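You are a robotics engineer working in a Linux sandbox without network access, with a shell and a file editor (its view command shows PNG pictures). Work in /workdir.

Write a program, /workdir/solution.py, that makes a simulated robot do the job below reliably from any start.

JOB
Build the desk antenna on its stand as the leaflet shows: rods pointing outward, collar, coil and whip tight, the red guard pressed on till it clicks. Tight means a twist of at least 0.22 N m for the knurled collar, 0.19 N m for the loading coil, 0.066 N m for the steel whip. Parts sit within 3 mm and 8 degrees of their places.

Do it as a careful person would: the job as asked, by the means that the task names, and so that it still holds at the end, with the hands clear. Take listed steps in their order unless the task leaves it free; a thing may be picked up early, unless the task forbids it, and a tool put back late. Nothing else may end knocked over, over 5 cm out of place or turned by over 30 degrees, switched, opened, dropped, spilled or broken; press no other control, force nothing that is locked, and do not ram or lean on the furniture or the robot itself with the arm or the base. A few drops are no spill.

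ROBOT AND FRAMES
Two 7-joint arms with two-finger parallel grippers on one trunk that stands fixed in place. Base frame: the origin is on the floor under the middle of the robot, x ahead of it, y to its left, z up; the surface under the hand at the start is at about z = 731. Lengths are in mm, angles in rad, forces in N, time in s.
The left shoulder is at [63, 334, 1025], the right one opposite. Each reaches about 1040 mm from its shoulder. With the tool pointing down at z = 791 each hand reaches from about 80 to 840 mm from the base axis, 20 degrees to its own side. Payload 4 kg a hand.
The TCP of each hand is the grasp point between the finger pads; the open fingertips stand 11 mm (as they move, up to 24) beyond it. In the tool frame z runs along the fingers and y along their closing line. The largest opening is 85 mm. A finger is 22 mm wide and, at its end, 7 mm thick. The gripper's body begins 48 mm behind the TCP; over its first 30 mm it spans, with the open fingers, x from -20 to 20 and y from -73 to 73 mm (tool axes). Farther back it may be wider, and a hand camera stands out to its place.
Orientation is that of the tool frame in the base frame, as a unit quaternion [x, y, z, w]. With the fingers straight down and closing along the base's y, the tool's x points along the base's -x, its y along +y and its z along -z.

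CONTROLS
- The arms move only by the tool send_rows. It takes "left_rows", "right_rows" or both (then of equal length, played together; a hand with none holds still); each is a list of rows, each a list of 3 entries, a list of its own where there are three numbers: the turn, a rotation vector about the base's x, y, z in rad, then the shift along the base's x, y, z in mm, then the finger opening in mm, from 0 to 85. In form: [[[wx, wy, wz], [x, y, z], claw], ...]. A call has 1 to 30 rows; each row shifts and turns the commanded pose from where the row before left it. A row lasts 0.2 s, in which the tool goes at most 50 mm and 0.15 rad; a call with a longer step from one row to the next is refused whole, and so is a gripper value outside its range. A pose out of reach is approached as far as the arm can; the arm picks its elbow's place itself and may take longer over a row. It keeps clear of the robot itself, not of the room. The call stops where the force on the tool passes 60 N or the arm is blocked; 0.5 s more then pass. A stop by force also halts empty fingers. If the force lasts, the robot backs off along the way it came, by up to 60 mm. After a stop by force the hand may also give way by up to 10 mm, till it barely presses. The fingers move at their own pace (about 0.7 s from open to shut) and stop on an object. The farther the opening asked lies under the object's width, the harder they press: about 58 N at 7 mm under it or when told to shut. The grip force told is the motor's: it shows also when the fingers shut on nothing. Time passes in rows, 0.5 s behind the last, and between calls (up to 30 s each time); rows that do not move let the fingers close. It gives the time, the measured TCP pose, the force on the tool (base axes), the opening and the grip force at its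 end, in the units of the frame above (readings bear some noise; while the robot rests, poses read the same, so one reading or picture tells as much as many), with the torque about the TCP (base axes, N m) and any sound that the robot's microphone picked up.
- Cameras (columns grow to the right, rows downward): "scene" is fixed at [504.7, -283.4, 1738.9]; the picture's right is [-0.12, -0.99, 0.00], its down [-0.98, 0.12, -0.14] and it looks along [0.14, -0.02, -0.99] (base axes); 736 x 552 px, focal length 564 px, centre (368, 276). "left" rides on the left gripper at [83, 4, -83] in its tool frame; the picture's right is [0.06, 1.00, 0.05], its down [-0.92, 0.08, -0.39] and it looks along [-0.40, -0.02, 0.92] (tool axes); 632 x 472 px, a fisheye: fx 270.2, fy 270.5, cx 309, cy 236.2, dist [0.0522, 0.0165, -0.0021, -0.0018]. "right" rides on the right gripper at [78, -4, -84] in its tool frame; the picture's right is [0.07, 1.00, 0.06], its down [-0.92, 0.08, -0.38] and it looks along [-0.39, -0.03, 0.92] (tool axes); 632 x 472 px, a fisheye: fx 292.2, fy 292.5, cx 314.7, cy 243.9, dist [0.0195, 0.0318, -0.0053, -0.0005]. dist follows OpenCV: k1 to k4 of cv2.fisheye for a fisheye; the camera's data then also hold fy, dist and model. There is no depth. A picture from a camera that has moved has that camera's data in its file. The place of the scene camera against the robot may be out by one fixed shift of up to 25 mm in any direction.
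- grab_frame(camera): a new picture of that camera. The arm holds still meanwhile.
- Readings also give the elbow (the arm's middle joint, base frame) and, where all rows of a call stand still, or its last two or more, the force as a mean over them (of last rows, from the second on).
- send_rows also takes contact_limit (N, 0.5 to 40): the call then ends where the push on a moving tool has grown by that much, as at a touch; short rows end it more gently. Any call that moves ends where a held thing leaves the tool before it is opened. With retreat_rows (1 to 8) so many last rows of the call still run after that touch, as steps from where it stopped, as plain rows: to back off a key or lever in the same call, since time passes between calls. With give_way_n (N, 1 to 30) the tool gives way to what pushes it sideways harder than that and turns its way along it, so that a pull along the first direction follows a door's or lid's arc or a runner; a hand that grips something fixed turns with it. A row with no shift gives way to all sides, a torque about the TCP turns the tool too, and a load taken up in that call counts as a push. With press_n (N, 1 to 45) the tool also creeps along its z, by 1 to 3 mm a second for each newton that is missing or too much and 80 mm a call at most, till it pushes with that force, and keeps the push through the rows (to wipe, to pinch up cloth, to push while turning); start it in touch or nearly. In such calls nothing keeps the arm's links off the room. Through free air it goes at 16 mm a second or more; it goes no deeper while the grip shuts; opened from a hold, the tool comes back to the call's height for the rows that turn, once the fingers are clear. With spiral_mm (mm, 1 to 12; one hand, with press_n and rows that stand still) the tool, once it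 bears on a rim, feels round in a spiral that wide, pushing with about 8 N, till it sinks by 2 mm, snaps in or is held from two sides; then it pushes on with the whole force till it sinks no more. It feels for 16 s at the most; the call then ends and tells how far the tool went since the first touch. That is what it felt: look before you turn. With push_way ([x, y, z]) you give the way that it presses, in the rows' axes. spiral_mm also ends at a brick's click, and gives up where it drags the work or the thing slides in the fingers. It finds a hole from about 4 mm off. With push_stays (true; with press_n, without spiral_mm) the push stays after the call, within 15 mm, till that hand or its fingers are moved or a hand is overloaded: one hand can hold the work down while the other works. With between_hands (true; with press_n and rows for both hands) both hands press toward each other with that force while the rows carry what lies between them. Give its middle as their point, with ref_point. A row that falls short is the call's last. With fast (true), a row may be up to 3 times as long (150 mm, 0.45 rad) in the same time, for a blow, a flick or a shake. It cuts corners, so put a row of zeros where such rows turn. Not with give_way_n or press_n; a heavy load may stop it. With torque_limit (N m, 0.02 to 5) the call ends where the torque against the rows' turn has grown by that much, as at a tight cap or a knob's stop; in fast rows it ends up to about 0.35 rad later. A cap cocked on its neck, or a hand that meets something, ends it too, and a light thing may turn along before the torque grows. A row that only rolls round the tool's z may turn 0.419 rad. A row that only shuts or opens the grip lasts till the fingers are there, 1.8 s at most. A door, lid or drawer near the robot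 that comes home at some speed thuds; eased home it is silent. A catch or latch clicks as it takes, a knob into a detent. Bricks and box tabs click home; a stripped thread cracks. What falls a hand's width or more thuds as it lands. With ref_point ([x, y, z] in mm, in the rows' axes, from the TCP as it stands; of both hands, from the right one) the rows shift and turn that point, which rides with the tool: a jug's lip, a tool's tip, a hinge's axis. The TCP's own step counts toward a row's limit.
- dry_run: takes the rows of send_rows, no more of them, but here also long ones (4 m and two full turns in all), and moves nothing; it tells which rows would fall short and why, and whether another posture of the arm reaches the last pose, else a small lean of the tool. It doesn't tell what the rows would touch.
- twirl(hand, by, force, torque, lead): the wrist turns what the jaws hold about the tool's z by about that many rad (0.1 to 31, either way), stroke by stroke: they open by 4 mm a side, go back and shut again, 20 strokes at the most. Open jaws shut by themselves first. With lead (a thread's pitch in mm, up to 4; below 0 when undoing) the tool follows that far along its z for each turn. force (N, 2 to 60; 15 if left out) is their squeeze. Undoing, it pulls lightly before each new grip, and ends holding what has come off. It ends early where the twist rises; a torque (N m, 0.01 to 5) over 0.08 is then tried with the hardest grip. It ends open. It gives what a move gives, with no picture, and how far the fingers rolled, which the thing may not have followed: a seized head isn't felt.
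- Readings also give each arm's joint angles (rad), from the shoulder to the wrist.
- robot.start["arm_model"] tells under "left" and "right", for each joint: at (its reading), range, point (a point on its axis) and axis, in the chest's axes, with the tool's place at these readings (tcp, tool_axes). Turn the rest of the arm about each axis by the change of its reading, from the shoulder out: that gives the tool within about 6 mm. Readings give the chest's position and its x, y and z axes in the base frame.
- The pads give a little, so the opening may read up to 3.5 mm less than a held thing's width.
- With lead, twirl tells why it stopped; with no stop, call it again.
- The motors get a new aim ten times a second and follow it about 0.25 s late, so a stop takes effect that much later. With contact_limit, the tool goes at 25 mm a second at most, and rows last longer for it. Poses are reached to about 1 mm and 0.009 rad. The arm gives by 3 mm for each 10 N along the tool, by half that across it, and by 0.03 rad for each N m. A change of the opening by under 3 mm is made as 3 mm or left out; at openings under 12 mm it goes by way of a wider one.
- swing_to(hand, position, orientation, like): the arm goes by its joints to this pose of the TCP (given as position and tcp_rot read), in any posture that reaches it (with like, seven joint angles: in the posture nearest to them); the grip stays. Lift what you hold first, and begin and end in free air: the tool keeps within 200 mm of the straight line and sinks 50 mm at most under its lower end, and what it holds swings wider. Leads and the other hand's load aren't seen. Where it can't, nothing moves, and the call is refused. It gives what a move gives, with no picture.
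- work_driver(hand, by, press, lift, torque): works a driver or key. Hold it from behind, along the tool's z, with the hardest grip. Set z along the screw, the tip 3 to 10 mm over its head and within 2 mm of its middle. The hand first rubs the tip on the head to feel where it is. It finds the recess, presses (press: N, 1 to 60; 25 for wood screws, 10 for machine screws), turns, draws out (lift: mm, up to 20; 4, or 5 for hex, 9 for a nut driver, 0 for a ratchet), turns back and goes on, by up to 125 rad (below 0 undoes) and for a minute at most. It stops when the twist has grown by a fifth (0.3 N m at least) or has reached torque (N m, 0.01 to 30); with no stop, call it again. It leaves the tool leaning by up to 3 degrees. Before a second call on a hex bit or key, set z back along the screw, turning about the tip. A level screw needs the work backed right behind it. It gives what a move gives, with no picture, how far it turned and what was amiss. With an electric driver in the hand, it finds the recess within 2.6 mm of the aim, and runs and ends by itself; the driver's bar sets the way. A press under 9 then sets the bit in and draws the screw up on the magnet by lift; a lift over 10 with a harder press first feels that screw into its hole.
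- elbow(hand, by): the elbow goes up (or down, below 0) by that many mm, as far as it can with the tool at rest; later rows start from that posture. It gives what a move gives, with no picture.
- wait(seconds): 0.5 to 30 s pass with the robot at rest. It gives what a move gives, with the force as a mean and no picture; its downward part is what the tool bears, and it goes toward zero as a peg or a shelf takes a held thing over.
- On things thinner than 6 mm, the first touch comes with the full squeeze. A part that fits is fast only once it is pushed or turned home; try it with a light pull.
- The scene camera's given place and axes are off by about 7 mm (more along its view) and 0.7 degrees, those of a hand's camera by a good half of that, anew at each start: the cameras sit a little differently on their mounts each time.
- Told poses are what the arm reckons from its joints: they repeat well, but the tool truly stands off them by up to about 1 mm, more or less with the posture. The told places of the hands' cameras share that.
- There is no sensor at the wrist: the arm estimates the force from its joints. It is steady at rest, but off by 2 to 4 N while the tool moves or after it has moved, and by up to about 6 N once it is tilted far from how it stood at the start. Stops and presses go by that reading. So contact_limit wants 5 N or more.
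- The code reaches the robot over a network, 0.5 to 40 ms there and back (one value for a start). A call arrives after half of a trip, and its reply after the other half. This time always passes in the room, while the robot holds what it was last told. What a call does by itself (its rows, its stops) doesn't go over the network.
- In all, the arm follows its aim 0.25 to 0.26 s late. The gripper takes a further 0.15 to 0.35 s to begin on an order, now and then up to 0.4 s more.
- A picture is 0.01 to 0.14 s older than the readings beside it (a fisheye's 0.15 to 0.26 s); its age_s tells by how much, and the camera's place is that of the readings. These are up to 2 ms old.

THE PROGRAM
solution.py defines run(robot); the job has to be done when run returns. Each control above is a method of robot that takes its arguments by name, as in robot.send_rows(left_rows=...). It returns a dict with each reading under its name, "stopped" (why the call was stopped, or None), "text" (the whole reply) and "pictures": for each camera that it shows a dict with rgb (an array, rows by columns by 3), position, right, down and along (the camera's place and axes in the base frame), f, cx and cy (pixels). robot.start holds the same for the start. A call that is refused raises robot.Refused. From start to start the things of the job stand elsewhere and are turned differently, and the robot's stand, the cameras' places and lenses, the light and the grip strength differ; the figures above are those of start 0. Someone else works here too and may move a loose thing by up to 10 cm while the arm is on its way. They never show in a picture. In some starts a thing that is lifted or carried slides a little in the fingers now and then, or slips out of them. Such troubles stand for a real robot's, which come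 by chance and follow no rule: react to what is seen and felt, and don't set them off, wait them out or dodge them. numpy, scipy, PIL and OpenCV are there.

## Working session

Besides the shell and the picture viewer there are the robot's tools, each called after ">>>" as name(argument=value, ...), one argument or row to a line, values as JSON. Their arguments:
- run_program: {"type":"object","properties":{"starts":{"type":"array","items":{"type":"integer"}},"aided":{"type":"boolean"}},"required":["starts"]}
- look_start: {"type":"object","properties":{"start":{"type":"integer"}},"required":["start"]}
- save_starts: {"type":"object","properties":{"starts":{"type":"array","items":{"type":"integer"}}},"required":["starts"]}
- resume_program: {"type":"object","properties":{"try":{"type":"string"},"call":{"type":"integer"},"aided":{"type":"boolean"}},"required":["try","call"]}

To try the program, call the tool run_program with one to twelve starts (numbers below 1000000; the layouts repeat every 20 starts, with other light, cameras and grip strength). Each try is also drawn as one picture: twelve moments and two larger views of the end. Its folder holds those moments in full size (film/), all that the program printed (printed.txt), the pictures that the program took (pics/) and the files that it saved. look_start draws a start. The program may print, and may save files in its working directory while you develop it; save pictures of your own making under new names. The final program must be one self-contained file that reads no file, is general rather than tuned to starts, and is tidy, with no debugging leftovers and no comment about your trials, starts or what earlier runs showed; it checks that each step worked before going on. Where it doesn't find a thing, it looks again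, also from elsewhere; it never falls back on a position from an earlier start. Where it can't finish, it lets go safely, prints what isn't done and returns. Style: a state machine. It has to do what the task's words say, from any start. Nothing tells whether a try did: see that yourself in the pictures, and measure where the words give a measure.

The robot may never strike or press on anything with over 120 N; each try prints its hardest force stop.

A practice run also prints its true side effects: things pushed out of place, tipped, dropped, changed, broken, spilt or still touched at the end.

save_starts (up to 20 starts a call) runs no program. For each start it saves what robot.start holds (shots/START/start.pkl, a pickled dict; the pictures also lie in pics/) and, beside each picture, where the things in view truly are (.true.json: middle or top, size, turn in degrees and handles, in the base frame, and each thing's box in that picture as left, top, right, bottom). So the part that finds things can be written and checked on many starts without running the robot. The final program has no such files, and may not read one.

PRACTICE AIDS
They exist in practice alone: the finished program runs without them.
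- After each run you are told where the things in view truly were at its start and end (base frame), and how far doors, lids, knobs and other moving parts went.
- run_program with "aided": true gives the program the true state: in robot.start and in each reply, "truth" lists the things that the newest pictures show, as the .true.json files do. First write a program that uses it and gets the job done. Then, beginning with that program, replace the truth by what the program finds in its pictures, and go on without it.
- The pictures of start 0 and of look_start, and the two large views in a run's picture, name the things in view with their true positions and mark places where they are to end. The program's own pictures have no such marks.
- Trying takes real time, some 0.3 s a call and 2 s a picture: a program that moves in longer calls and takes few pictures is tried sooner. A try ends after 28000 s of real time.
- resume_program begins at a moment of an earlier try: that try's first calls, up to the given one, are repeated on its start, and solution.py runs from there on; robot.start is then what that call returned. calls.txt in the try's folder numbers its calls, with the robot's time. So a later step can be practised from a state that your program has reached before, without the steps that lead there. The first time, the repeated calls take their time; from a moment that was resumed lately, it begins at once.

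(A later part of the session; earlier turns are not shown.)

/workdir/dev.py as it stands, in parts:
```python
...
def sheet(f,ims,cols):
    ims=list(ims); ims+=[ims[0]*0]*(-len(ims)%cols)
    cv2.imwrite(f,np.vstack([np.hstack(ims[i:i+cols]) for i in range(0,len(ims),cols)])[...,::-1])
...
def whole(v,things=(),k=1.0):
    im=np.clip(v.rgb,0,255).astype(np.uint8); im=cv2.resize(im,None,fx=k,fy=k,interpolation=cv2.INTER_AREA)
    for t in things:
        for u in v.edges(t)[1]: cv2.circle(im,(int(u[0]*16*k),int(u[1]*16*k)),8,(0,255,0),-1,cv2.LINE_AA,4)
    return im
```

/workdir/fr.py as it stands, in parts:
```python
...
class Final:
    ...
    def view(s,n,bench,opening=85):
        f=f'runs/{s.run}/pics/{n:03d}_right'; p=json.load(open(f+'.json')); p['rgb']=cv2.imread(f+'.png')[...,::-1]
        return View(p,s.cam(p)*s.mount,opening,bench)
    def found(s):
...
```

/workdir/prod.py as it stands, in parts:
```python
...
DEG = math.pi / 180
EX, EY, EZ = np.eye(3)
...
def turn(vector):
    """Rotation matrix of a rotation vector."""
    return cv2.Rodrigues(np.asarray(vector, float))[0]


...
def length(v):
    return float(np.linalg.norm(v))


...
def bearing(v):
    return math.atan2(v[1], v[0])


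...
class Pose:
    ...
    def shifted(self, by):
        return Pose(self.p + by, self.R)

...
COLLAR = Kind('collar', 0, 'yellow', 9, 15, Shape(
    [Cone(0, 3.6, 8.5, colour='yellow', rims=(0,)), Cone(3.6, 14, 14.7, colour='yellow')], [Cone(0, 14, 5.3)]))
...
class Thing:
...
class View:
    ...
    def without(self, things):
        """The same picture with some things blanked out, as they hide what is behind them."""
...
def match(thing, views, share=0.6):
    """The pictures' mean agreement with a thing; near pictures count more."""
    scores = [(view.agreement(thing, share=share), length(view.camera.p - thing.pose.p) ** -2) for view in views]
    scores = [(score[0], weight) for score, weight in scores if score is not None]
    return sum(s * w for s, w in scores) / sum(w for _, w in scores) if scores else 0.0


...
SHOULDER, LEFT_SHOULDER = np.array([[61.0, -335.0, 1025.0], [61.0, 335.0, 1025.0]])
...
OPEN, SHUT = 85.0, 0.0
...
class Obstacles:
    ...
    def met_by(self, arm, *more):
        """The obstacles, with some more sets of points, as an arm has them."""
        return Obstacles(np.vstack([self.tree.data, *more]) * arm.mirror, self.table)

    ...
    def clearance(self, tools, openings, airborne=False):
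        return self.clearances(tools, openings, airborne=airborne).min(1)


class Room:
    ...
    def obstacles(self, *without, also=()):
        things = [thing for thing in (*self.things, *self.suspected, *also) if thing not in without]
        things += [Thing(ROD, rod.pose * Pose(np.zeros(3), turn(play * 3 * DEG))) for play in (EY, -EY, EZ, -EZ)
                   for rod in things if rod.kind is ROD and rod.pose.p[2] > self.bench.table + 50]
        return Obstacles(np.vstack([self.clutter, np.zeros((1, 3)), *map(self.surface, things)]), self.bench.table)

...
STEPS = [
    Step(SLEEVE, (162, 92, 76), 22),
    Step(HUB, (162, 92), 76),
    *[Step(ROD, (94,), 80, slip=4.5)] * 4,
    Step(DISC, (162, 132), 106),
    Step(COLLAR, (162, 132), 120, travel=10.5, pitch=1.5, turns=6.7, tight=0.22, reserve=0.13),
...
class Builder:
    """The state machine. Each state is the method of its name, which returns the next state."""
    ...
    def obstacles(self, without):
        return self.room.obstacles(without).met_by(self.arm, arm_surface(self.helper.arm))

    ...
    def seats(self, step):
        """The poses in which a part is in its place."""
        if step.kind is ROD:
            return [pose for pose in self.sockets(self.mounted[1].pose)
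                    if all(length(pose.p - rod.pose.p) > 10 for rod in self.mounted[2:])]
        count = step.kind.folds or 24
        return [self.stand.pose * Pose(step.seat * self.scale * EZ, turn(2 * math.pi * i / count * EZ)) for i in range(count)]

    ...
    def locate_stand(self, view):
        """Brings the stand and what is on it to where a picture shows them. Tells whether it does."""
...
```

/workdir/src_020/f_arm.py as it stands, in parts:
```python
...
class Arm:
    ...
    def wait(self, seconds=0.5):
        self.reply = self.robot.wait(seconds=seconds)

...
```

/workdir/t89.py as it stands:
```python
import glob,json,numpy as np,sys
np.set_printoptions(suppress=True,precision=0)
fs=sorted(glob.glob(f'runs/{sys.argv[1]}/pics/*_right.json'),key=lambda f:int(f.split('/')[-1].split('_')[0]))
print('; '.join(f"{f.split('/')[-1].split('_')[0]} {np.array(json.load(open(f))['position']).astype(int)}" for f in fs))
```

View /workdir/v/o.png

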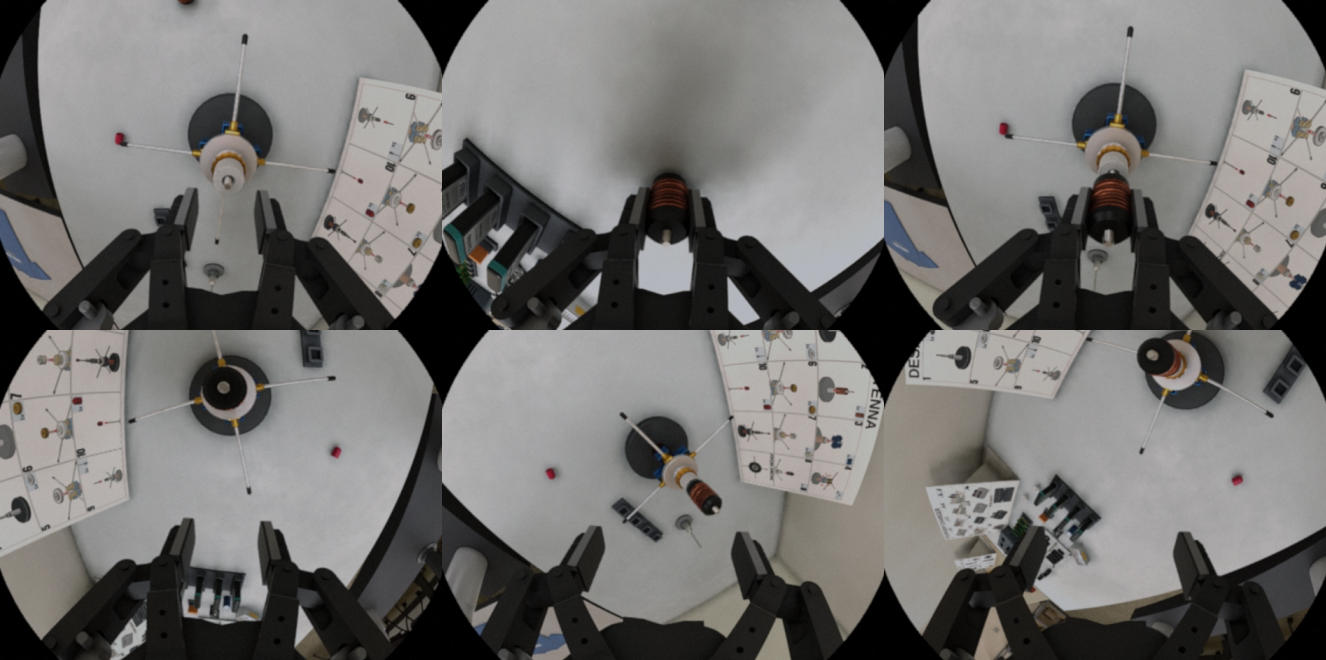

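```bash
cd /workdir && cp solution.py final_036.py && cat > solution.py <<'E'
def run(robot):
    s=robot.start
    for k in ('clock','stopped','left_position','left_tcp_rot','left_ft_force','left_joint angles','left_elbow','right_position','right_ft_force','right_grip_width','right_elbow','right_joint angles'): print(k,s.get(k))
    for c in ('scene','left','right'): a=robot.grab_frame(camera=c)
    for t in a.get('truth') or []:
        if t['name'] in ('antenna stand','loading coil'): print(t['name'],t['centre'],t['yaw'],t['tilt'])
E
python3 t89.py 036_start174 | tr -s ' ' | tail -c 700
```

```text
[ 733 -287 987]; 673 [ 732 -295 987]; 688 [ 662 -354 1042]; 692 [ 849 -593 925]; 702 [ 849 -594 880]; 704 [ 849 -594 925]; 707 [ 821 -622 925]; 712 [ 652 -246 1080]; 726 [ 652 -246 1067]; 731 [ 647 -246 1067]; 737 [ 650 -247 1066]; 744 [ 651 -247 1066]; 752 [ 646 -248 1065]; 758 [ 647 -248 1066]; 766 [ 647 -245 1064]; 779 [ 662 -295 1064]; 783 [ 660 -297 1064]; 785 [ 658 -297 1064]; 802 [ 674 -258 1155]; 806 [608 37 889]; 816 [608 37 844]; 821 [ 609 -169 958]; 831 [ 610 -170 953]; 836 [608 37 873]; 844 [530 83 970]; 847 [481 -17 976]; 850 [440 19 874]; 854 [503 -78 874]; 857 [494 -16 887]; 862 [601 -18 826]; 865 [601 -19 780]; 869 [ 621 -235 1135]; 879 [ 620 -238 1146]; 894 [ 731 -267 1148]
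```

>>> resume_program(
  try="036_start176",
  call=508,
  aided=true,
)

```text
start 176: the program ran to its end; ended at 826 s after 3 calls; force stops 0; side effects: ant coil is still touched; ant radial2 is still touched; ant stand hangs over the edge; picture: runs/038_start176/film.png
truly, at the start (base frame, mm): antenna stand middle [616.0, -304.0, 831.0], turned 175.0 degrees; copper sleeve middle [398.0, -403.0, 772.0], turned -170.0 degrees; cross hub middle [434.0, -70.0, 754.0], turned 169.0 degrees; radial rod middle [596.0, -434.0, 758.0], turned 16.0 degrees; radial rod middle [361.0, -459.0, 758.0], turned -179.0 degrees; radial rod middle [594.0, -764.0, 758.0], turned -70.0 degrees; radial rod middle [688.0, -536.0, 758.0], turned 170.0 degrees; clamp disc middle [656.0, -63.0, 752.0], turned 69.0 degrees; insulator middle [652.0, -179.0, 754.0], turned 95.0 degrees; knurled collar middle [479.0, -173.0, 752.0], turned 142.0 degrees; loading coil middle [745.0, -333.0, 758.0], turned 117.0 degrees; steel whip middle [575.0, -635.0, 800.0], turned 104.0 degrees; tip guard middle [421.0, -309.0, 752.0], turned -109.0 degrees; radial holder middle [487.0, -539.0, 755.0], turned -85.0 degrees; training pack middle [597.0, 41.0, 787.0], turned -97.0 degrees; training pack middle [642.0, 35.0, 787.0], turned -97.0 degrees
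truly, at the end (base frame, mm): antenna stand middle [617.0, -373.0, 850.0], turned -175.0 degrees; copper sleeve middle [617.0, -391.0, 820.0], turned 13.0 degrees; cross hub middle [617.0, -371.0, 855.0], turned -174.0 degrees; radial rod middle [688.0, -360.0, 858.0], turned 6.0 degrees; radial rod middle [625.0, -427.0, 900.0], turned -82.0 degrees; radial rod middle [609.0, -307.0, 824.0], turned 98.0 degrees; radial rod middle [545.0, -374.0, 866.0], turned -175.0 degrees; clamp disc middle [616.0, -356.0, 880.0], turned -56.0 degrees; insulator middle [617.0, -337.0, 906.0], turned 111.0 degrees; knurled collar middle [616.0, -347.0, 892.0], turned 1.0 degrees; loading coil middle [616.0, -316.0, 942.0], turned -104.0 degrees; steel whip middle [575.0, -635.0, 800.0], turned 104.0 degrees; tip guard middle [421.0, -309.0, 752.0], turned -109.0 degrees; training pack middle [642.0, 35.0, 787.0], turned -97.0 degrees; battery holder middle [665.0, 32.0, 755.0], turned -7.0 degrees; training pack middle [597.0, 41.0, 787.0], turned -97.0 degrees
clock 826.0
stopped None
left_position [610.6, -261.9, 777.1]
left_tcp_rot [0.825, -0.274, 0.094, 0.485]
left_ft_force [3.0, 11.0, -2.0]
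left_joint angles [0.199, 1.637, -1.3, 0.785, 0.401, 0.73, 0.253]
left_elbow [474.1, 256.8, 1002.9]
right_position [615.7, -315.1, 953.5]
right_ft_force [3.4, -14.6, 4.2]
right_grip_width 27.3
right_elbow [317.0, -367.9, 1355.1]
right_joint angles [-0.126, 0.672, -0.321, 1.234, 0.248, 1.26, 1.337]
antenna stand [617.0, -373.0, 850.0] -175.0 32
loading coil [616.0, -316.0, 942.0] -104.0 32
```

>>> resume_program(
  try="036_start176",
  call=516,
  aided=true,
)

```text
start 176: the program ran to its end; ended at 843 s after 3 calls; force stops 0; side effects: none; picture: runs/039_start176/film.png
truly, at the start (base frame, mm): antenna stand middle [616.0, -304.0, 831.0], turned 175.0 degrees; copper sleeve middle [398.0, -403.0, 772.0], turned -170.0 degrees; cross hub middle [434.0, -70.0, 754.0], turned 169.0 degrees; radial rod middle [596.0, -434.0, 758.0], turned 16.0 degrees; radial rod middle [361.0, -459.0, 758.0], turned -179.0 degrees; radial rod middle [594.0, -764.0, 758.0], turned -70.0 degrees; radial rod middle [688.0, -536.0, 758.0], turned 170.0 degrees; clamp disc middle [656.0, -63.0, 752.0], turned 69.0 degrees; insulator middle [652.0, -179.0, 754.0], turned 95.0 degrees; knurled collar middle [479.0, -173.0, 752.0], turned 142.0 degrees; loading coil middle [745.0, -333.0, 758.0], turned 117.0 degrees; steel whip middle [575.0, -635.0, 800.0], turned 104.0 degrees; tip guard middle [421.0, -309.0, 752.0], turned -109.0 degrees; radial holder middle [487.0, -539.0, 755.0], turned -85.0 degrees; training pack middle [597.0, 41.0, 787.0], turned -97.0 degrees; training pack middle [642.0, 35.0, 787.0], turned -97.0 degrees
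truly, at the end (base frame, mm): antenna stand middle [615.0, -397.0, 831.0], turned -169.0 degrees; copper sleeve middle [615.0, -397.0, 796.0], turned 16.0 degrees; cross hub middle [615.0, -397.0, 835.0], turned -168.0 degrees; radial rod middle [685.0, -382.0, 844.0], turned 12.0 degrees; radial rod middle [630.0, -468.0, 844.0], turned -78.0 degrees; radial rod middle [600.0, -327.0, 844.0], turned 102.0 degrees; radial rod middle [545.0, -412.0, 844.0], turned -168.0 degrees; clamp disc middle [615.0, -397.0, 865.0], turned -55.0 degrees; insulator middle [615.0, -396.0, 897.0], turned 100.0 degrees; knurled collar middle [615.0, -397.0, 880.0], turned 7.0 degrees; loading coil middle [615.0, -397.0, 939.0], turned -103.0 degrees; steel whip middle [575.0, -635.0, 800.0], turned 104.0 degrees; tip guard middle [421.0, -309.0, 752.0], turned -109.0 degrees; leaflet middle [899.0, -430.0, 881.0], turned -97.0 degrees; radial holder middle [487.0, -539.0, 755.0], turned -85.0 degrees; power supply middle [552.0, 204.0, 761.0], turned -44.0 degrees
clock 843.2
stopped None
left_position [470.6, 440.2, 1079.9]
left_tcp_rot [0.988, 0.085, 0.13, 0.009]
left_ft_force [1.8, -1.2, 1.8]
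left_joint angles [-1.354, 0.368, -1.407, 1.655, 0.396, 1.173, -0.274]
left_elbow [81.0, 474.0, 1420.1]
right_position [613.3, -305.5, 1009.6]
right_ft_force [-0.3, -2.0, 0.4]
right_grip_width 44.0
right_elbow [308.0, -367.1, 1363.0]
right_joint angles [-0.126, 0.642, -0.344, 1.105, 0.211, 1.424, 1.363]
antenna stand [615.0, -397.0, 831.0] -169.0 0
loading coil [615.0, -397.0, 939.0] -103.0 0
```

```bash
cd /workdir && cp final_036.py solution.py
```

```text
(no output)
```

```bash
cd /workdir && ls runs/038_start176/pics runs/038_start176/film && python3 -c "
import cv2,glob,numpy as np
fs=sorted(glob.glob('runs/038_start176/pics/*.png'))[-3:]
cv2.imwrite('v/o.png',np.hstack([cv2.resize(cv2.imread(f),(600,450)) for f in fs]))
from dev import *
R=Rotation.from_quat([0.825, -0.274, 0.094, 0.485]).as_matrix(); T=Pose(np.array([610.6, -261.9, 777.1]),R); print(R.T, T([83,4,-83]), T([-11,7.5,24]),T([-11,-7.5,24]), length(T(-309.5*EZ)-LEFT_SHOULDER))
"; cat runs/03[015]*/log.txt | grep -A6 "^> steady" | grep -E "LEFT|^> steady" | cut -c1-140 | head -40
```

```text
runs/038_start176/film:
00_0s.png
01_30s.png
02_89s.png
03_124s.png
04_169s.png
05_211s.png
06_283s.png
07_352s.png
08_440s.png
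09_548s.png
10_719s.png
11_826s.png

runs/038_start176/pics:
555_scene.json
555_scene.png
556_left.json
556_left.png
557_right.json
557_right.png
[[ 0.83 -0.36  0.42]
 [-0.54 -0.38  0.75]
 [-0.11 -0.85 -0.51]] [ 686.68 -222.67  857.51] [ 594.71 -281.22  765.8 ] [ 602.87 -275.53  754.57] 678.1903984450068
> steady collar call 517 cpu 81 wall 779
  # 520 LEFT 30 {} [627.6, -171.9, 812.3] [0.9, 1.6, -1.9] [0.307, 1.084, -0.346, 1.546, -2.173, 0.459, 1.822] RF [1.5, -0.2, 1.6] None {}
  # 521 LEFT 1 {} [635.1, -187.3, 803.2] [1.4, 0.6, -0.5] [0.332, 1.121, -0.347, 1.485, -2.161, 0.438, 1.801] RF [1.4, -0.4, 1.7] None {}
  # 522 LEFT 2 {} [641.4, -204.3, 791.7] [3.0, 0.8, -1.2] [0.358, 1.161, -0.349, 1.421, -2.147, 0.417, 1.778] RF [1.3, -0.4, 1.6] None {}
  # 523 LEFT 6 {'press_n': 30, 'push_stays': True} [638.6, -201.2, 784.2] [3.9, -0.5, 22.5] [0.377, 1.18, -0.291, 1.454, -2.246, 0.536, 1.86
> steady coil call 818 cpu 99 wall 1490
  # 821 LEFT 30 {} [613.3, -139.7, 832.6] [2.2, -0.1, -1.2] [0.264, 1.007, -0.332, 1.663, -2.173, 0.508, 1.84] RF [-1.7, -0.6, 1.8] None {}
  # 822 LEFT 3 {} [634.9, -186.9, 802.9] [2.2, 1.4, -1.3] [0.332, 1.121, -0.346, 1.487, -2.168, 0.442, 1.812] RF [-1.8, -0.6, 1.9] None {}
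  # 823 LEFT 2 {} [641.4, -204.1, 792.0] [1.4, -0.1, -1.4] [0.358, 1.161, -0.347, 1.422, -2.154, 0.421, 1.789] RF [-1.8, -0.6, 1.7] None {}
  # 824 LEFT 6 {'press_n': 30, 'push_stays': True} [638.8, -200.8, 784.2] [5.6, -2.8, 19.9] [0.372, 1.182, -0.298, 1.452, -2.239, 0.531, 1.8
> steady whip call 945 cpu 106 wall 1920
  # 948 LEFT 30 {} [626.4, -172.1, 812.6] [2.8, 0.7, -1.4] [0.298, 1.087, -0.36, 1.552, -2.18, 0.461, 1.843] RF [2.6, 0.1, 1.3] None {}
  # 949 LEFT 1 {} [633.0, -187.9, 803.4] [2.7, -0.6, -1.3] [0.316, 1.126, -0.375, 1.492, -2.18, 0.433, 1.843] RF [2.5, -0.1, 1.3] None {}
  # 950 LEFT 2 {} [640.4, -203.3, 792.3] [2.7, 1.2, -1.7] [0.339, 1.168, -0.379, 1.426, -2.162, 0.41, 1.819] RF [2.6, 0.0, 1.3] None {}
  # 951 LEFT 6 {'press_n': 30, 'push_stays': True} [636.5, -200.7, 784.4] [4.6, -1.9, 20.4] [0.358, 1.185, -0.323, 1.457, -2.244, 0.522, 1.8
> steady collar call 322 cpu 60 wall 570
  # 325 LEFT 28 {} [661.5, -245.6, 799.7] [-6.0, 3.0, 1.3] [1.196, 1.461, 0.346, 0.693, 1.103, 0.955, -2.513] RF [-1.9, -1.5, 6.1] None {}
  # 326 LEFT 1 {} [679.3, -243.0, 791.7] [-4.5, 2.5, 1.2] [1.162, 1.491, 0.347, 0.642, 1.1, 0.939, -2.498] RF [-1.5, -1.5, 6.0] None {}
  # 327 LEFT 6 {'press_n': 30, 'push_stays': True} [676.5, -240.1, 784.3] [4.4, -1.4, 21.8] [1.185, 1.506, 0.391, 0.684, 1.127, 0.92, -2.597
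> steady coil call 562 cpu 71 wall 1210
  # 565 LEFT 30 {} [564.7, -237.0, 832.8] [-5.0, 3.4, 0.8] [1.285, 1.218, 0.159, 1.189, 1.47, 0.981, -2.857] RF [-3.3, 1.2, 0.7] None {}
  # 566 LEFT 6 {} [658.6, -237.4, 798.7] [-4.4, 3.5, 1.2] [1.143, 1.36, 0.178, 0.946, 1.471, 0.883, -2.744] RF [-3.8, 1.0, 1.2] None {}
  # 567 LEFT 2 {} [677.8, -236.4, 791.6] [-6.7, 3.7, 1.0] [1.112, 1.389, 0.18, 0.89, 1.468, 0.862, -2.721] RF [-3.3, 1.1, 1.0] None {}
  # 568 LEFT 6 {'press_n': 30, 'push_stays': True} [674.9, -234.1, 784.1] [2.4, -1.9, 22.0] [1.134, 1.412, 0.22, 0.915, 1.508, 0.862, -2.826
> steady whip call 730 cpu 80 wall 1711
  # 733 LEFT 30 {} [562.5, -235.3, 832.1] [-4.8, 1.9, 1.9] [1.112, 1.23, -0.211, 1.19, 1.74, 1.206, -2.861] RF [-1.1, 0.0, 0.9] None {}
  # 734 LEFT 5 {} [656.8, -235.2, 799.5] [-5.3, 4.1, 1.9] [1.007, 1.361, -0.169, 0.951, 1.763, 1.065, -2.745] RF [-0.8, -0.2, 0.9] None {}
  # 735 LEFT 2 {} [676.2, -236.0, 791.4] [-5.8, 3.6, 1.5] [0.988, 1.4, -0.164, 0.88, 1.759, 1.035, -2.707] RF [-1.0, 0.0, 0.7] None {}
  # 736 LEFT 6 {'press_n': 30, 'push_stays': True} [673.3, -233.9, 784.3] [1.0, -2.9, 22.3] [1.002, 1.415, -0.133, 0.909, 1.805, 1.042, -2.8
> steady collar call 556 cpu 128 wall 939
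  # 559 LEFT 28 {} [604.2, -365.6, 795.8] [-0.2, -2.4, -0.1] [1.36, 1.41, 0.609, 0.979, 1.497, 0.394, -1.897] RF [-1.9, -0.2, -0.3] None {}
  # 560 LEFT 1 {} [620.2, -372.5, 789.1] [0.7, -2.1, -0.4] [1.311, 1.438, 0.574, 0.895, 1.457, 0.4, -1.801] RF [-1.8, -0.1, -0.1] None {}
  # 561 LEFT 6 {'press_n': 30, 'push_stays': True} [618.3, -369.1, 781.4] [6.9, -4.8, 19.0] [1.342, 1.475, 0.646, 0.918, 1.529, 0.396, -1.96
> steady coil call 818 cpu 138 wall 1558
  # 821 LEFT 30 {} [525.7, -334.7, 851.9] [0.3, -0.8, 1.3] [1.562, 1.194, 0.789, 1.278, 0.759, 0.187, -1.236] RF [1.1, 2.4, 1.5] None {}
  # 822 LEFT 6 {} [604.1, -369.5, 802.5] [0.2, -0.9, 1.2] [1.319, 1.346, 0.618, 0.908, 0.735, 0.3, -1.093] RF [1.2, 2.6, 1.4] None {}
  # 823 LEFT 2 {} [621.4, -377.5, 791.9] [-0.2, -2.6, 1.0] [1.262, 1.389, 0.559, 0.791, 0.724, 0.354, -1.023] RF [1.3, 2.6, 1.5] None {}
  # 824 LEFT 6 {'press_n': 30, 'push_stays': True} [619.1, -373.7, 783.9] [5.5, -5.0, 20.6] [1.318, 1.426, 0.689, 0.843, 0.73, 0.29, -1.166]
> steady whip call 1096 cpu 156 wall 2183
  # 1099 LEFT 30 {} [539.3, -343.0, 841.6] [0.9, -1.6, 0.8] [1.515, 1.22, 0.747, 1.211, 0.792, 0.218, -1.248] RF [4.2, 2.4, 2.0] None {}
```

View /workdir/v/o.png

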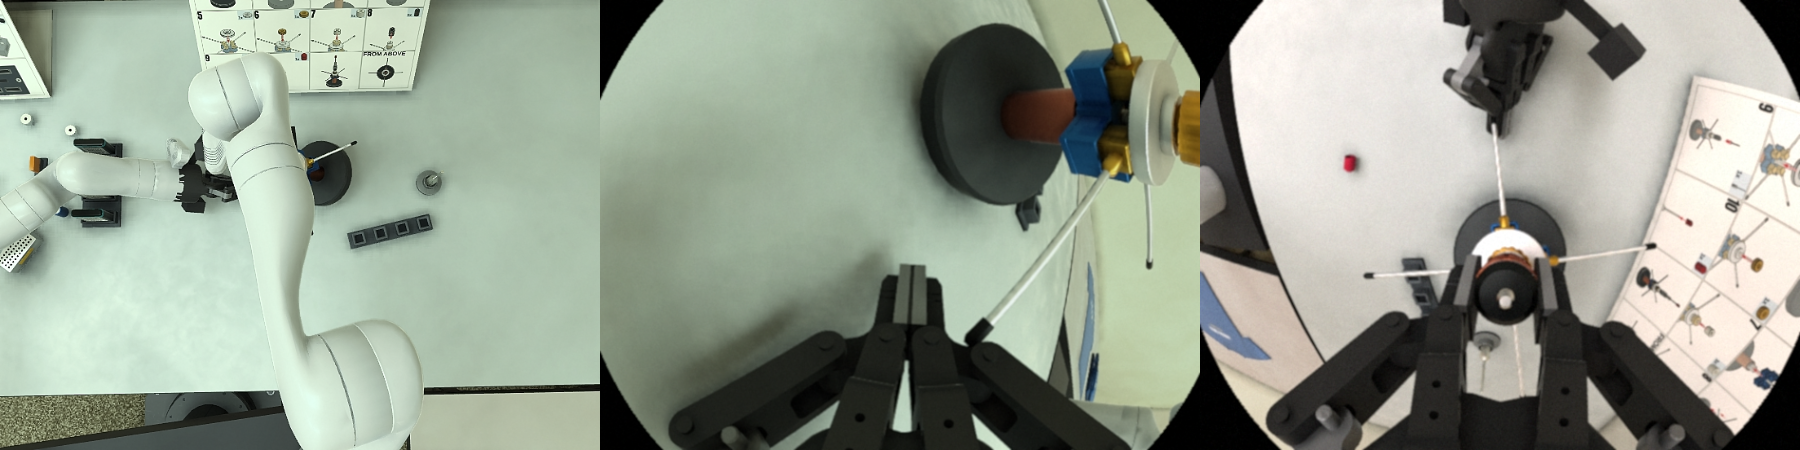

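```bash
cd /workdir && cmp solution.py final_036.py && cat > probe.py <<'E'
def run(robot):
    s=robot.start
    for k in ('clock','text'): print(k,s.get(k))
    for c in ('scene','left','right'): a=robot.grab_frame(camera=c)
    for t in a.get('truth') or []:
        if t['name'] in ('antenna stand','loading coil'): print(t['name'],t['centre'],t['yaw'],t['tilt'])
    s=robot.wait(seconds=2)
    for k in ('left_position','left_tcp_rot','left_ft_force','left_joint angles','left_elbow'): print(k,s.get(k))
E
cp probe.py solution.py
```

```text
(no output)
```

>>> resume_program(
  try="036_start176",
  call=506,
  aided=true,
)

```text
start 176: the program ran to its end; ended at 826 s after 4 calls; force stops 0; side effects: ant coil is still touched; picture: runs/040_start176/film.png
truly, at the start (base frame, mm): antenna stand middle [616.0, -304.0, 831.0], turned 175.0 degrees; copper sleeve middle [398.0, -403.0, 772.0], turned -170.0 degrees; cross hub middle [434.0, -70.0, 754.0], turned 169.0 degrees; radial rod middle [596.0, -434.0, 758.0], turned 16.0 degrees; radial rod middle [361.0, -459.0, 758.0], turned -179.0 degrees; radial rod middle [594.0, -764.0, 758.0], turned -70.0 degrees; radial rod middle [688.0, -536.0, 758.0], turned 170.0 degrees; clamp disc middle [656.0, -63.0, 752.0], turned 69.0 degrees; insulator middle [652.0, -179.0, 754.0], turned 95.0 degrees; knurled collar middle [479.0, -173.0, 752.0], turned 142.0 degrees; loading coil middle [745.0, -333.0, 758.0], turned 117.0 degrees; steel whip middle [575.0, -635.0, 800.0], turned 104.0 degrees; tip guard middle [421.0, -309.0, 752.0], turned -109.0 degrees; radial holder middle [487.0, -539.0, 755.0], turned -85.0 degrees; training pack middle [597.0, 41.0, 787.0], turned -97.0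 degrees; training pack middle [642.0, 35.0, 787.0], turned -97.0 degrees
truly, at the end (base frame, mm): antenna stand middle [613.0, -308.0, 831.0], turned 171.0 degrees; copper sleeve middle [613.0, -307.0, 796.0], turned 0.0 degrees; cross hub middle [613.0, -308.0, 835.0], turned 172.0 degrees; radial rod middle [683.0, -318.0, 844.0], turned -8.0 degrees; radial rod middle [603.0, -379.0, 844.0], turned -98.0 degrees; radial rod middle [622.0, -237.0, 844.0], turned 82.0 degrees; radial rod middle [541.0, -298.0, 844.0], turned 172.0 degrees; clamp disc middle [612.0, -308.0, 865.0], turned -75.0 degrees; insulator middle [613.0, -307.0, 897.0], turned 94.0 degrees; knurled collar middle [613.0, -308.0, 880.0], turned -13.0 degrees; loading coil middle [613.0, -308.0, 939.0], turned -92.0 degrees; steel whip middle [575.0, -635.0, 800.0], turned 104.0 degrees; tip guard middle [421.0, -309.0, 752.0], turned -109.0 degrees; training pack middle [642.0, 35.0, 787.0], turned -97.0 degrees; training pack middle [597.0, 41.0, 787.0], turned -97.0 degrees; battery holder middle [665.0, 32.0, 755.0], turned -7.0 degrees
clock 823.6
text clock: 823.6
left_position: [633.9, -162.4, 845.9]
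left_tcp_rot: [0.823, -0.267, 0.104, 0.49]
left_ft_force: [2.4, -0.6, 0.3]
left_wrist_torque: [-0.14, 0.37, -0.23]
left_grip_width: 0.0
left_grip_force: 33.6
left_joint angles: [-0.038, 1.531, -1.337, 0.995, 0.414, 0.77, 0.213]
left_elbow: [479.1, 355.8, 1047.9]
right_position: [612.5, -305.8, 950.4]
right_tcp_rot: [0.717, 0.697, 0.001, -0.001]
right_ft_force: [-0.7, -2.0, 1.2]
right_wrist_torque: [0.28, 0.2, -0.15]
right_grip_width: 27.5
right_grip_force: 65.8
right_joint angles: [-0.138, 0.679, -0.339, 1.234, 0.218, 1.262, 1.347]
right_elbow: [319.0, -371.9, 1354.1]
left joints allow a turn about the tool's z of: [3.142, -4.014]
chest position: [0.2, -0.0, 1024.7]
chest axes: [[1.0, 0.0, 0.0], [0.0, 1.0, 0.0], [0.0, 0.0, 1.0]]
antenna stand [613.0, -308.0, 831.0] 171.0 0
loading coil [613.0, -308.0, 939.0] -92.0 0
left_position [634.2, -161.9, 846.2]
left_tcp_rot [0.823, -0.267, 0.104, 0.49]
left_ft_force [2.0, -0.4, 0.2]
left_joint angles [-0.04, 1.531, -1.337, 0.997, 0.414, 0.768, 0.211]
left_elbow [479.1, 357.1, 1048.2]
```

>>> resume_program(
  try="036_start176",
  call=507,
  aided=true,
)

```text
start 176: the program ran to its end; ended at 828 s after 4 calls; force stops 0; side effects: ant coil is still touched; ant radial2 is still touched; picture: runs/041_start176/film.png
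truly, at the start (base frame, mm): antenna stand middle [616.0, -304.0, 831.0], turned 175.0 degrees; copper sleeve middle [398.0, -403.0, 772.0], turned -170.0 degrees; cross hub middle [434.0, -70.0, 754.0], turned 169.0 degrees; radial rod middle [596.0, -434.0, 758.0], turned 16.0 degrees; radial rod middle [361.0, -459.0, 758.0], turned -179.0 degrees; radial rod middle [594.0, -764.0, 758.0], turned -70.0 degrees; radial rod middle [688.0, -536.0, 758.0], turned 170.0 degrees; clamp disc middle [656.0, -63.0, 752.0], turned 69.0 degrees; insulator middle [652.0, -179.0, 754.0], turned 95.0 degrees; knurled collar middle [479.0, -173.0, 752.0], turned 142.0 degrees; loading coil middle [745.0, -333.0, 758.0], turned 117.0 degrees; steel whip middle [575.0, -635.0, 800.0], turned 104.0 degrees; tip guard middle [421.0, -309.0, 752.0], turned -109.0 degrees; radial holder middle [487.0, -539.0, 755.0], turned -85.0 degrees; training pack middle [597.0, 41.0, 787.0], turned -97.0 degrees; training pack middle [642.0, 35.0, 787.0], turned -97.0 degrees
truly, at the end (base frame, mm): antenna stand middle [612.0, -329.0, 833.0], turned 166.0 degrees; copper sleeve middle [612.0, -330.0, 798.0], turned -4.0 degrees; cross hub middle [612.0, -329.0, 838.0], turned 168.0 degrees; radial rod middle [682.0, -345.0, 846.0], turned -12.0 degrees; radial rod middle [596.0, -399.0, 849.0], turned -102.0 degrees; radial rod middle [628.0, -260.0, 843.0], turned 77.0 degrees; radial rod middle [542.0, -314.0, 846.0], turned 167.0 degrees; clamp disc middle [611.0, -329.0, 867.0], turned -80.0 degrees; insulator middle [613.0, -327.0, 899.0], turned 89.0 degrees; knurled collar middle [612.0, -327.0, 882.0], turned -17.0 degrees; loading coil middle [612.0, -325.0, 941.0], turned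 -93.0 degrees; steel whip middle [575.0, -635.0, 800.0], turned 104.0 degrees; tip guard middle [421.0, -309.0, 752.0], turned -109.0 degrees; training pack middle [642.0, 35.0, 787.0], turned -97.0 degrees; training pack middle [734.0, 24.0, 787.0], turned -97.0 degrees; battery holder middle [665.0, 32.0, 755.0], turned -7.0 degrees
clock 824.9
text clock: 824.9
left_position: [645.1, -211.2, 822.9]
left_tcp_rot: [0.82, -0.259, 0.118, 0.497]
left_ft_force: [5.8, 29.6, 19.5]
left_wrist_torque: [-0.68, 0.63, -0.31]
left_grip_width: 0.0
left_grip_force: 33.6
left_joint angles: [0.077, 1.59, -1.337, 0.862, 0.398, 0.738, 0.257]
left_elbow: [480.1, 307.8, 1022.9]
right_position: [612.0, -322.8, 952.5]
right_tcp_rot: [0.726, 0.688, -0.013, 0.011]
right_ft_force: [-2.5, -21.7, 3.0]
right_wrist_torque: [-0.4, 0.46, -0.34]
right_grip_width: 27.5
right_grip_force: 65.8
right_joint angles: [-0.138, 0.677, -0.316, 1.227, 0.241, 1.278, 1.332]
right_elbow: [319.0, -371.9, 1354.1]
left joints allow a turn about the tool's z of: [3.142, -3.84]
chest position: [-0.2, 0.4, 1024.7]
chest axes: [[1.0, 0.0, 0.0005], [0.0, 1.0, -0.0004], [-0.0005, 0.0004, 1.0]]
antenna stand [612.0, -329.0, 833.0] 166.0 2
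loading coil [612.0, -325.0, 941.0] -94.0 2
left_position [645.8, -211.2, 822.6]
left_tcp_rot [0.819, -0.258, 0.118, 0.498]
left_ft_force [7.2, 28.0, 19.2]
left_joint angles [0.077, 1.592, -1.339, 0.859, 0.398, 0.738, 0.258]
left_elbow [480.0, 308.0, 1022.0]
```

```bash
cd /workdir && cp final_036.py solution.py
```

```text
(no output)
```

```bash
cd /workdir && cat > t90.py <<'E'
from fr import *
F=Final('036_start176'); b,things=F.found(); print(b.table,b.scale,things[0].pose.p)
class R: start=F.start
B=Builder(R()); vars(B.bench).update(vars(b)); b=B.bench; B.stand=things[0]
for s in STEPS[:7]: B.mounted.append(Thing(s.kind,B.seats(s)[0]))
B.room.things=[B.stand,*B.mounted]
B.part=Thing(COLLAR,B.seats(STEPS[7])[0]); ims=[]
for n in [n for n in F.nums if 313<=n<=543 and n not in (509,512,532,537)]:
    v=F.view(n,b,31 if n in(313,324,460,464,466,468,485,487) else 51); B.helper.way_back=[1]*(324<=n<=487)
    ok=B.locate_stand(v); print(n,ok,B.stand.pose.p,round(bearing(B.mounted[2].pose.R[:,0])/DEG%90,1),[round(match(r,[v.without([B.mounted[6],B.part])],0.2),2) for r in B.mounted[2:6]])
    if n in (324,389,414,455,468,487): ims.append(whole(v,B.mounted[2:6],0.7))
sheet('v/o.png',ims,3)
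Rl=Rotation.from_quat([0.823, -0.267, 0.104, 0.49]).as_matrix(); m=np.array([1,-1,1.])
T=Pose(np.array([633.9,162.4,845.9]),Rl*np.outer(m,m)); path=[T.shifted(d*T.R[:,2]) for d in range(-20,101,20)]
for yaw in range(0,90,7):
    st=Pose(np.array([613,-308,b.table]),turn((82-yaw)*DEG*EZ)); B.stand.pose=st; B.mounted=[]
    for s in STEPS[:7]: B.mounted.append(Thing(s.kind,B.seats(s)[0]))
    B.room.things=B.mounted[1:]; print(82-yaw,B.room.obstacles().met_by(B.helper.arm).clearance(path,SHUT))
E
python3 t90.py
```

```text
745.4547807232984 1.0600286465681235 [ 615.23 -303.56  745.45]
313 True [ 615.57 -303.51  745.45] 86.3 [np.float64(0.3), np.float64(0.25), 0.0, np.float64(0.37)]
324 True [ 616.27 -303.56  745.45] 86.3 [np.float64(0.36), np.float64(0.33), 0.0, 0.0]
330 True [ 616.04 -303.32  745.45] 86.3 [np.float64(0.31), np.float64(0.34), 0.0, 0.0]
338 True [ 616.33 -303.19  745.45] 86.3 [np.float64(0.38), np.float64(0.34), 0.0, 0.0]
347 True [ 616.12 -303.58  745.45] 86.3 [np.float64(0.34), np.float64(0.34), 0.0, 0.0]
354 True [ 616.1  -303.5   745.45] 86.4 [np.float64(0.38), np.float64(0.34), 0.0, 0.0]
363 True [ 616.02 -303.44  745.45] 86.3 [np.float64(0.35), np.float64(0.34), 0.0, 0.0]
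370 True [ 616.08 -303.54  745.45] 86.4 [np.float64(0.35), np.float64(0.36), 0.0, 0.0]
380 True [ 616.05 -303.5   745.45] 86.4 [np.float64(0.37), np.float64(0.36), 0.0, 0.0]
389 True [ 615.95 -303.65  745.45] 86.4 [np.float64(0.36), np.float64(0.33), 0.0, 0.0]
414 True [ 616.11 -303.51  745.45] 86.4 [np.float64(0.34), np.float64(0.38), 0.0, 0.0]
455 True [ 614.87 -303.83  745.45] 86.7 [0.0, 0.0, np.float64(0.25), np.float64(0.36)]
460 True [ 615.18 -303.78  745.45] 86.0 [0.0, 0.0, np.float64(0.26), np.float64(0.32)]
464 True [ 614.86 -303.93  745.45] 86.3 [0.0, np.float64(0.36), np.float64(0.41), np.float64(0.27)]
466 True [ 614.75 -304.23  745.45] 86.2 [np.float64(0.44), np.float64(0.41), np.float64(0.44), np.float64(0.28)]
468 True [ 614.89 -304.09  745.45] 85.9 [np.float64(0.4), np.float64(0.39), np.float64(0.45), np.float64(0.24)]
478 True [ 614.57 -304.94  745.45] 86.0 [0.0, 0.0, np.float64(0.22), np.float64(0.35)]
485 True [ 614.58 -304.26  745.45] 85.2 [0.0, 0.0, np.float64(0.29), np.float64(0.34)]
487 True [ 612.28 -306.16  745.45] 81.7 [0.0, 0.0, np.float64(0.28), np.float64(0.29)]
504 True [ 612.12 -306.36  745.45] 82.4 [np.float64(0.02), np.float64(0.24), np.float64(0.31), np.float64(0.26)]
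516 True [ 612.67 -305.2   745.45] 82.3 [np.float64(0.28), np.float64(0.31), np.float64(0.03), np.float64(0.41)]
527 True [ 612.71 -305.22  745.45] 82.2 [np.float64(0.32), np.float64(0.26), np.float64(0.07), np.float64(0.48)]
543 True [ 612.82 -305.6   745.45] 82.1 [np.float64(0.33), np.float64(0.27), np.float64(0.0), np.float64(0.44)]
82 [ 10.85  -0.88  -6.2   -8.75  -8.73 -18.44 -15.85]
75 [ 11.05   2.94   2.39  -4.73  -0.85  -5.13 -13.83]
68 [20.55 15.73 11.04  8.14  9.83  7.66 -6.05]
61 [30.   29.36 24.18 21.15 21.   18.74  6.29]
54 [30.   30.   30.   30.   30.   22.69  6.  ]
47 [30.   30.   30.   30.   30.   22.69  9.89]
40 [30.   30.   30.   30.   30.   22.69 12.73]
33 [30.   30.   30.   30.   30.   22.69 12.25]
26 [30.   30.   30.   29.93 26.15 17.97  5.84]
19 [30.   30.   22.29 16.3  16.39 13.31  2.58]
12 [30.   22.8   8.41  4.1   5.39  2.3  -6.01]
5 [ 20.09   9.56   4.48  -6.65   0.    -8.58 -16.61]
-2 [ 15.01   2.02   0.08  -8.19  -5.3  -18.34 -19.18]
```

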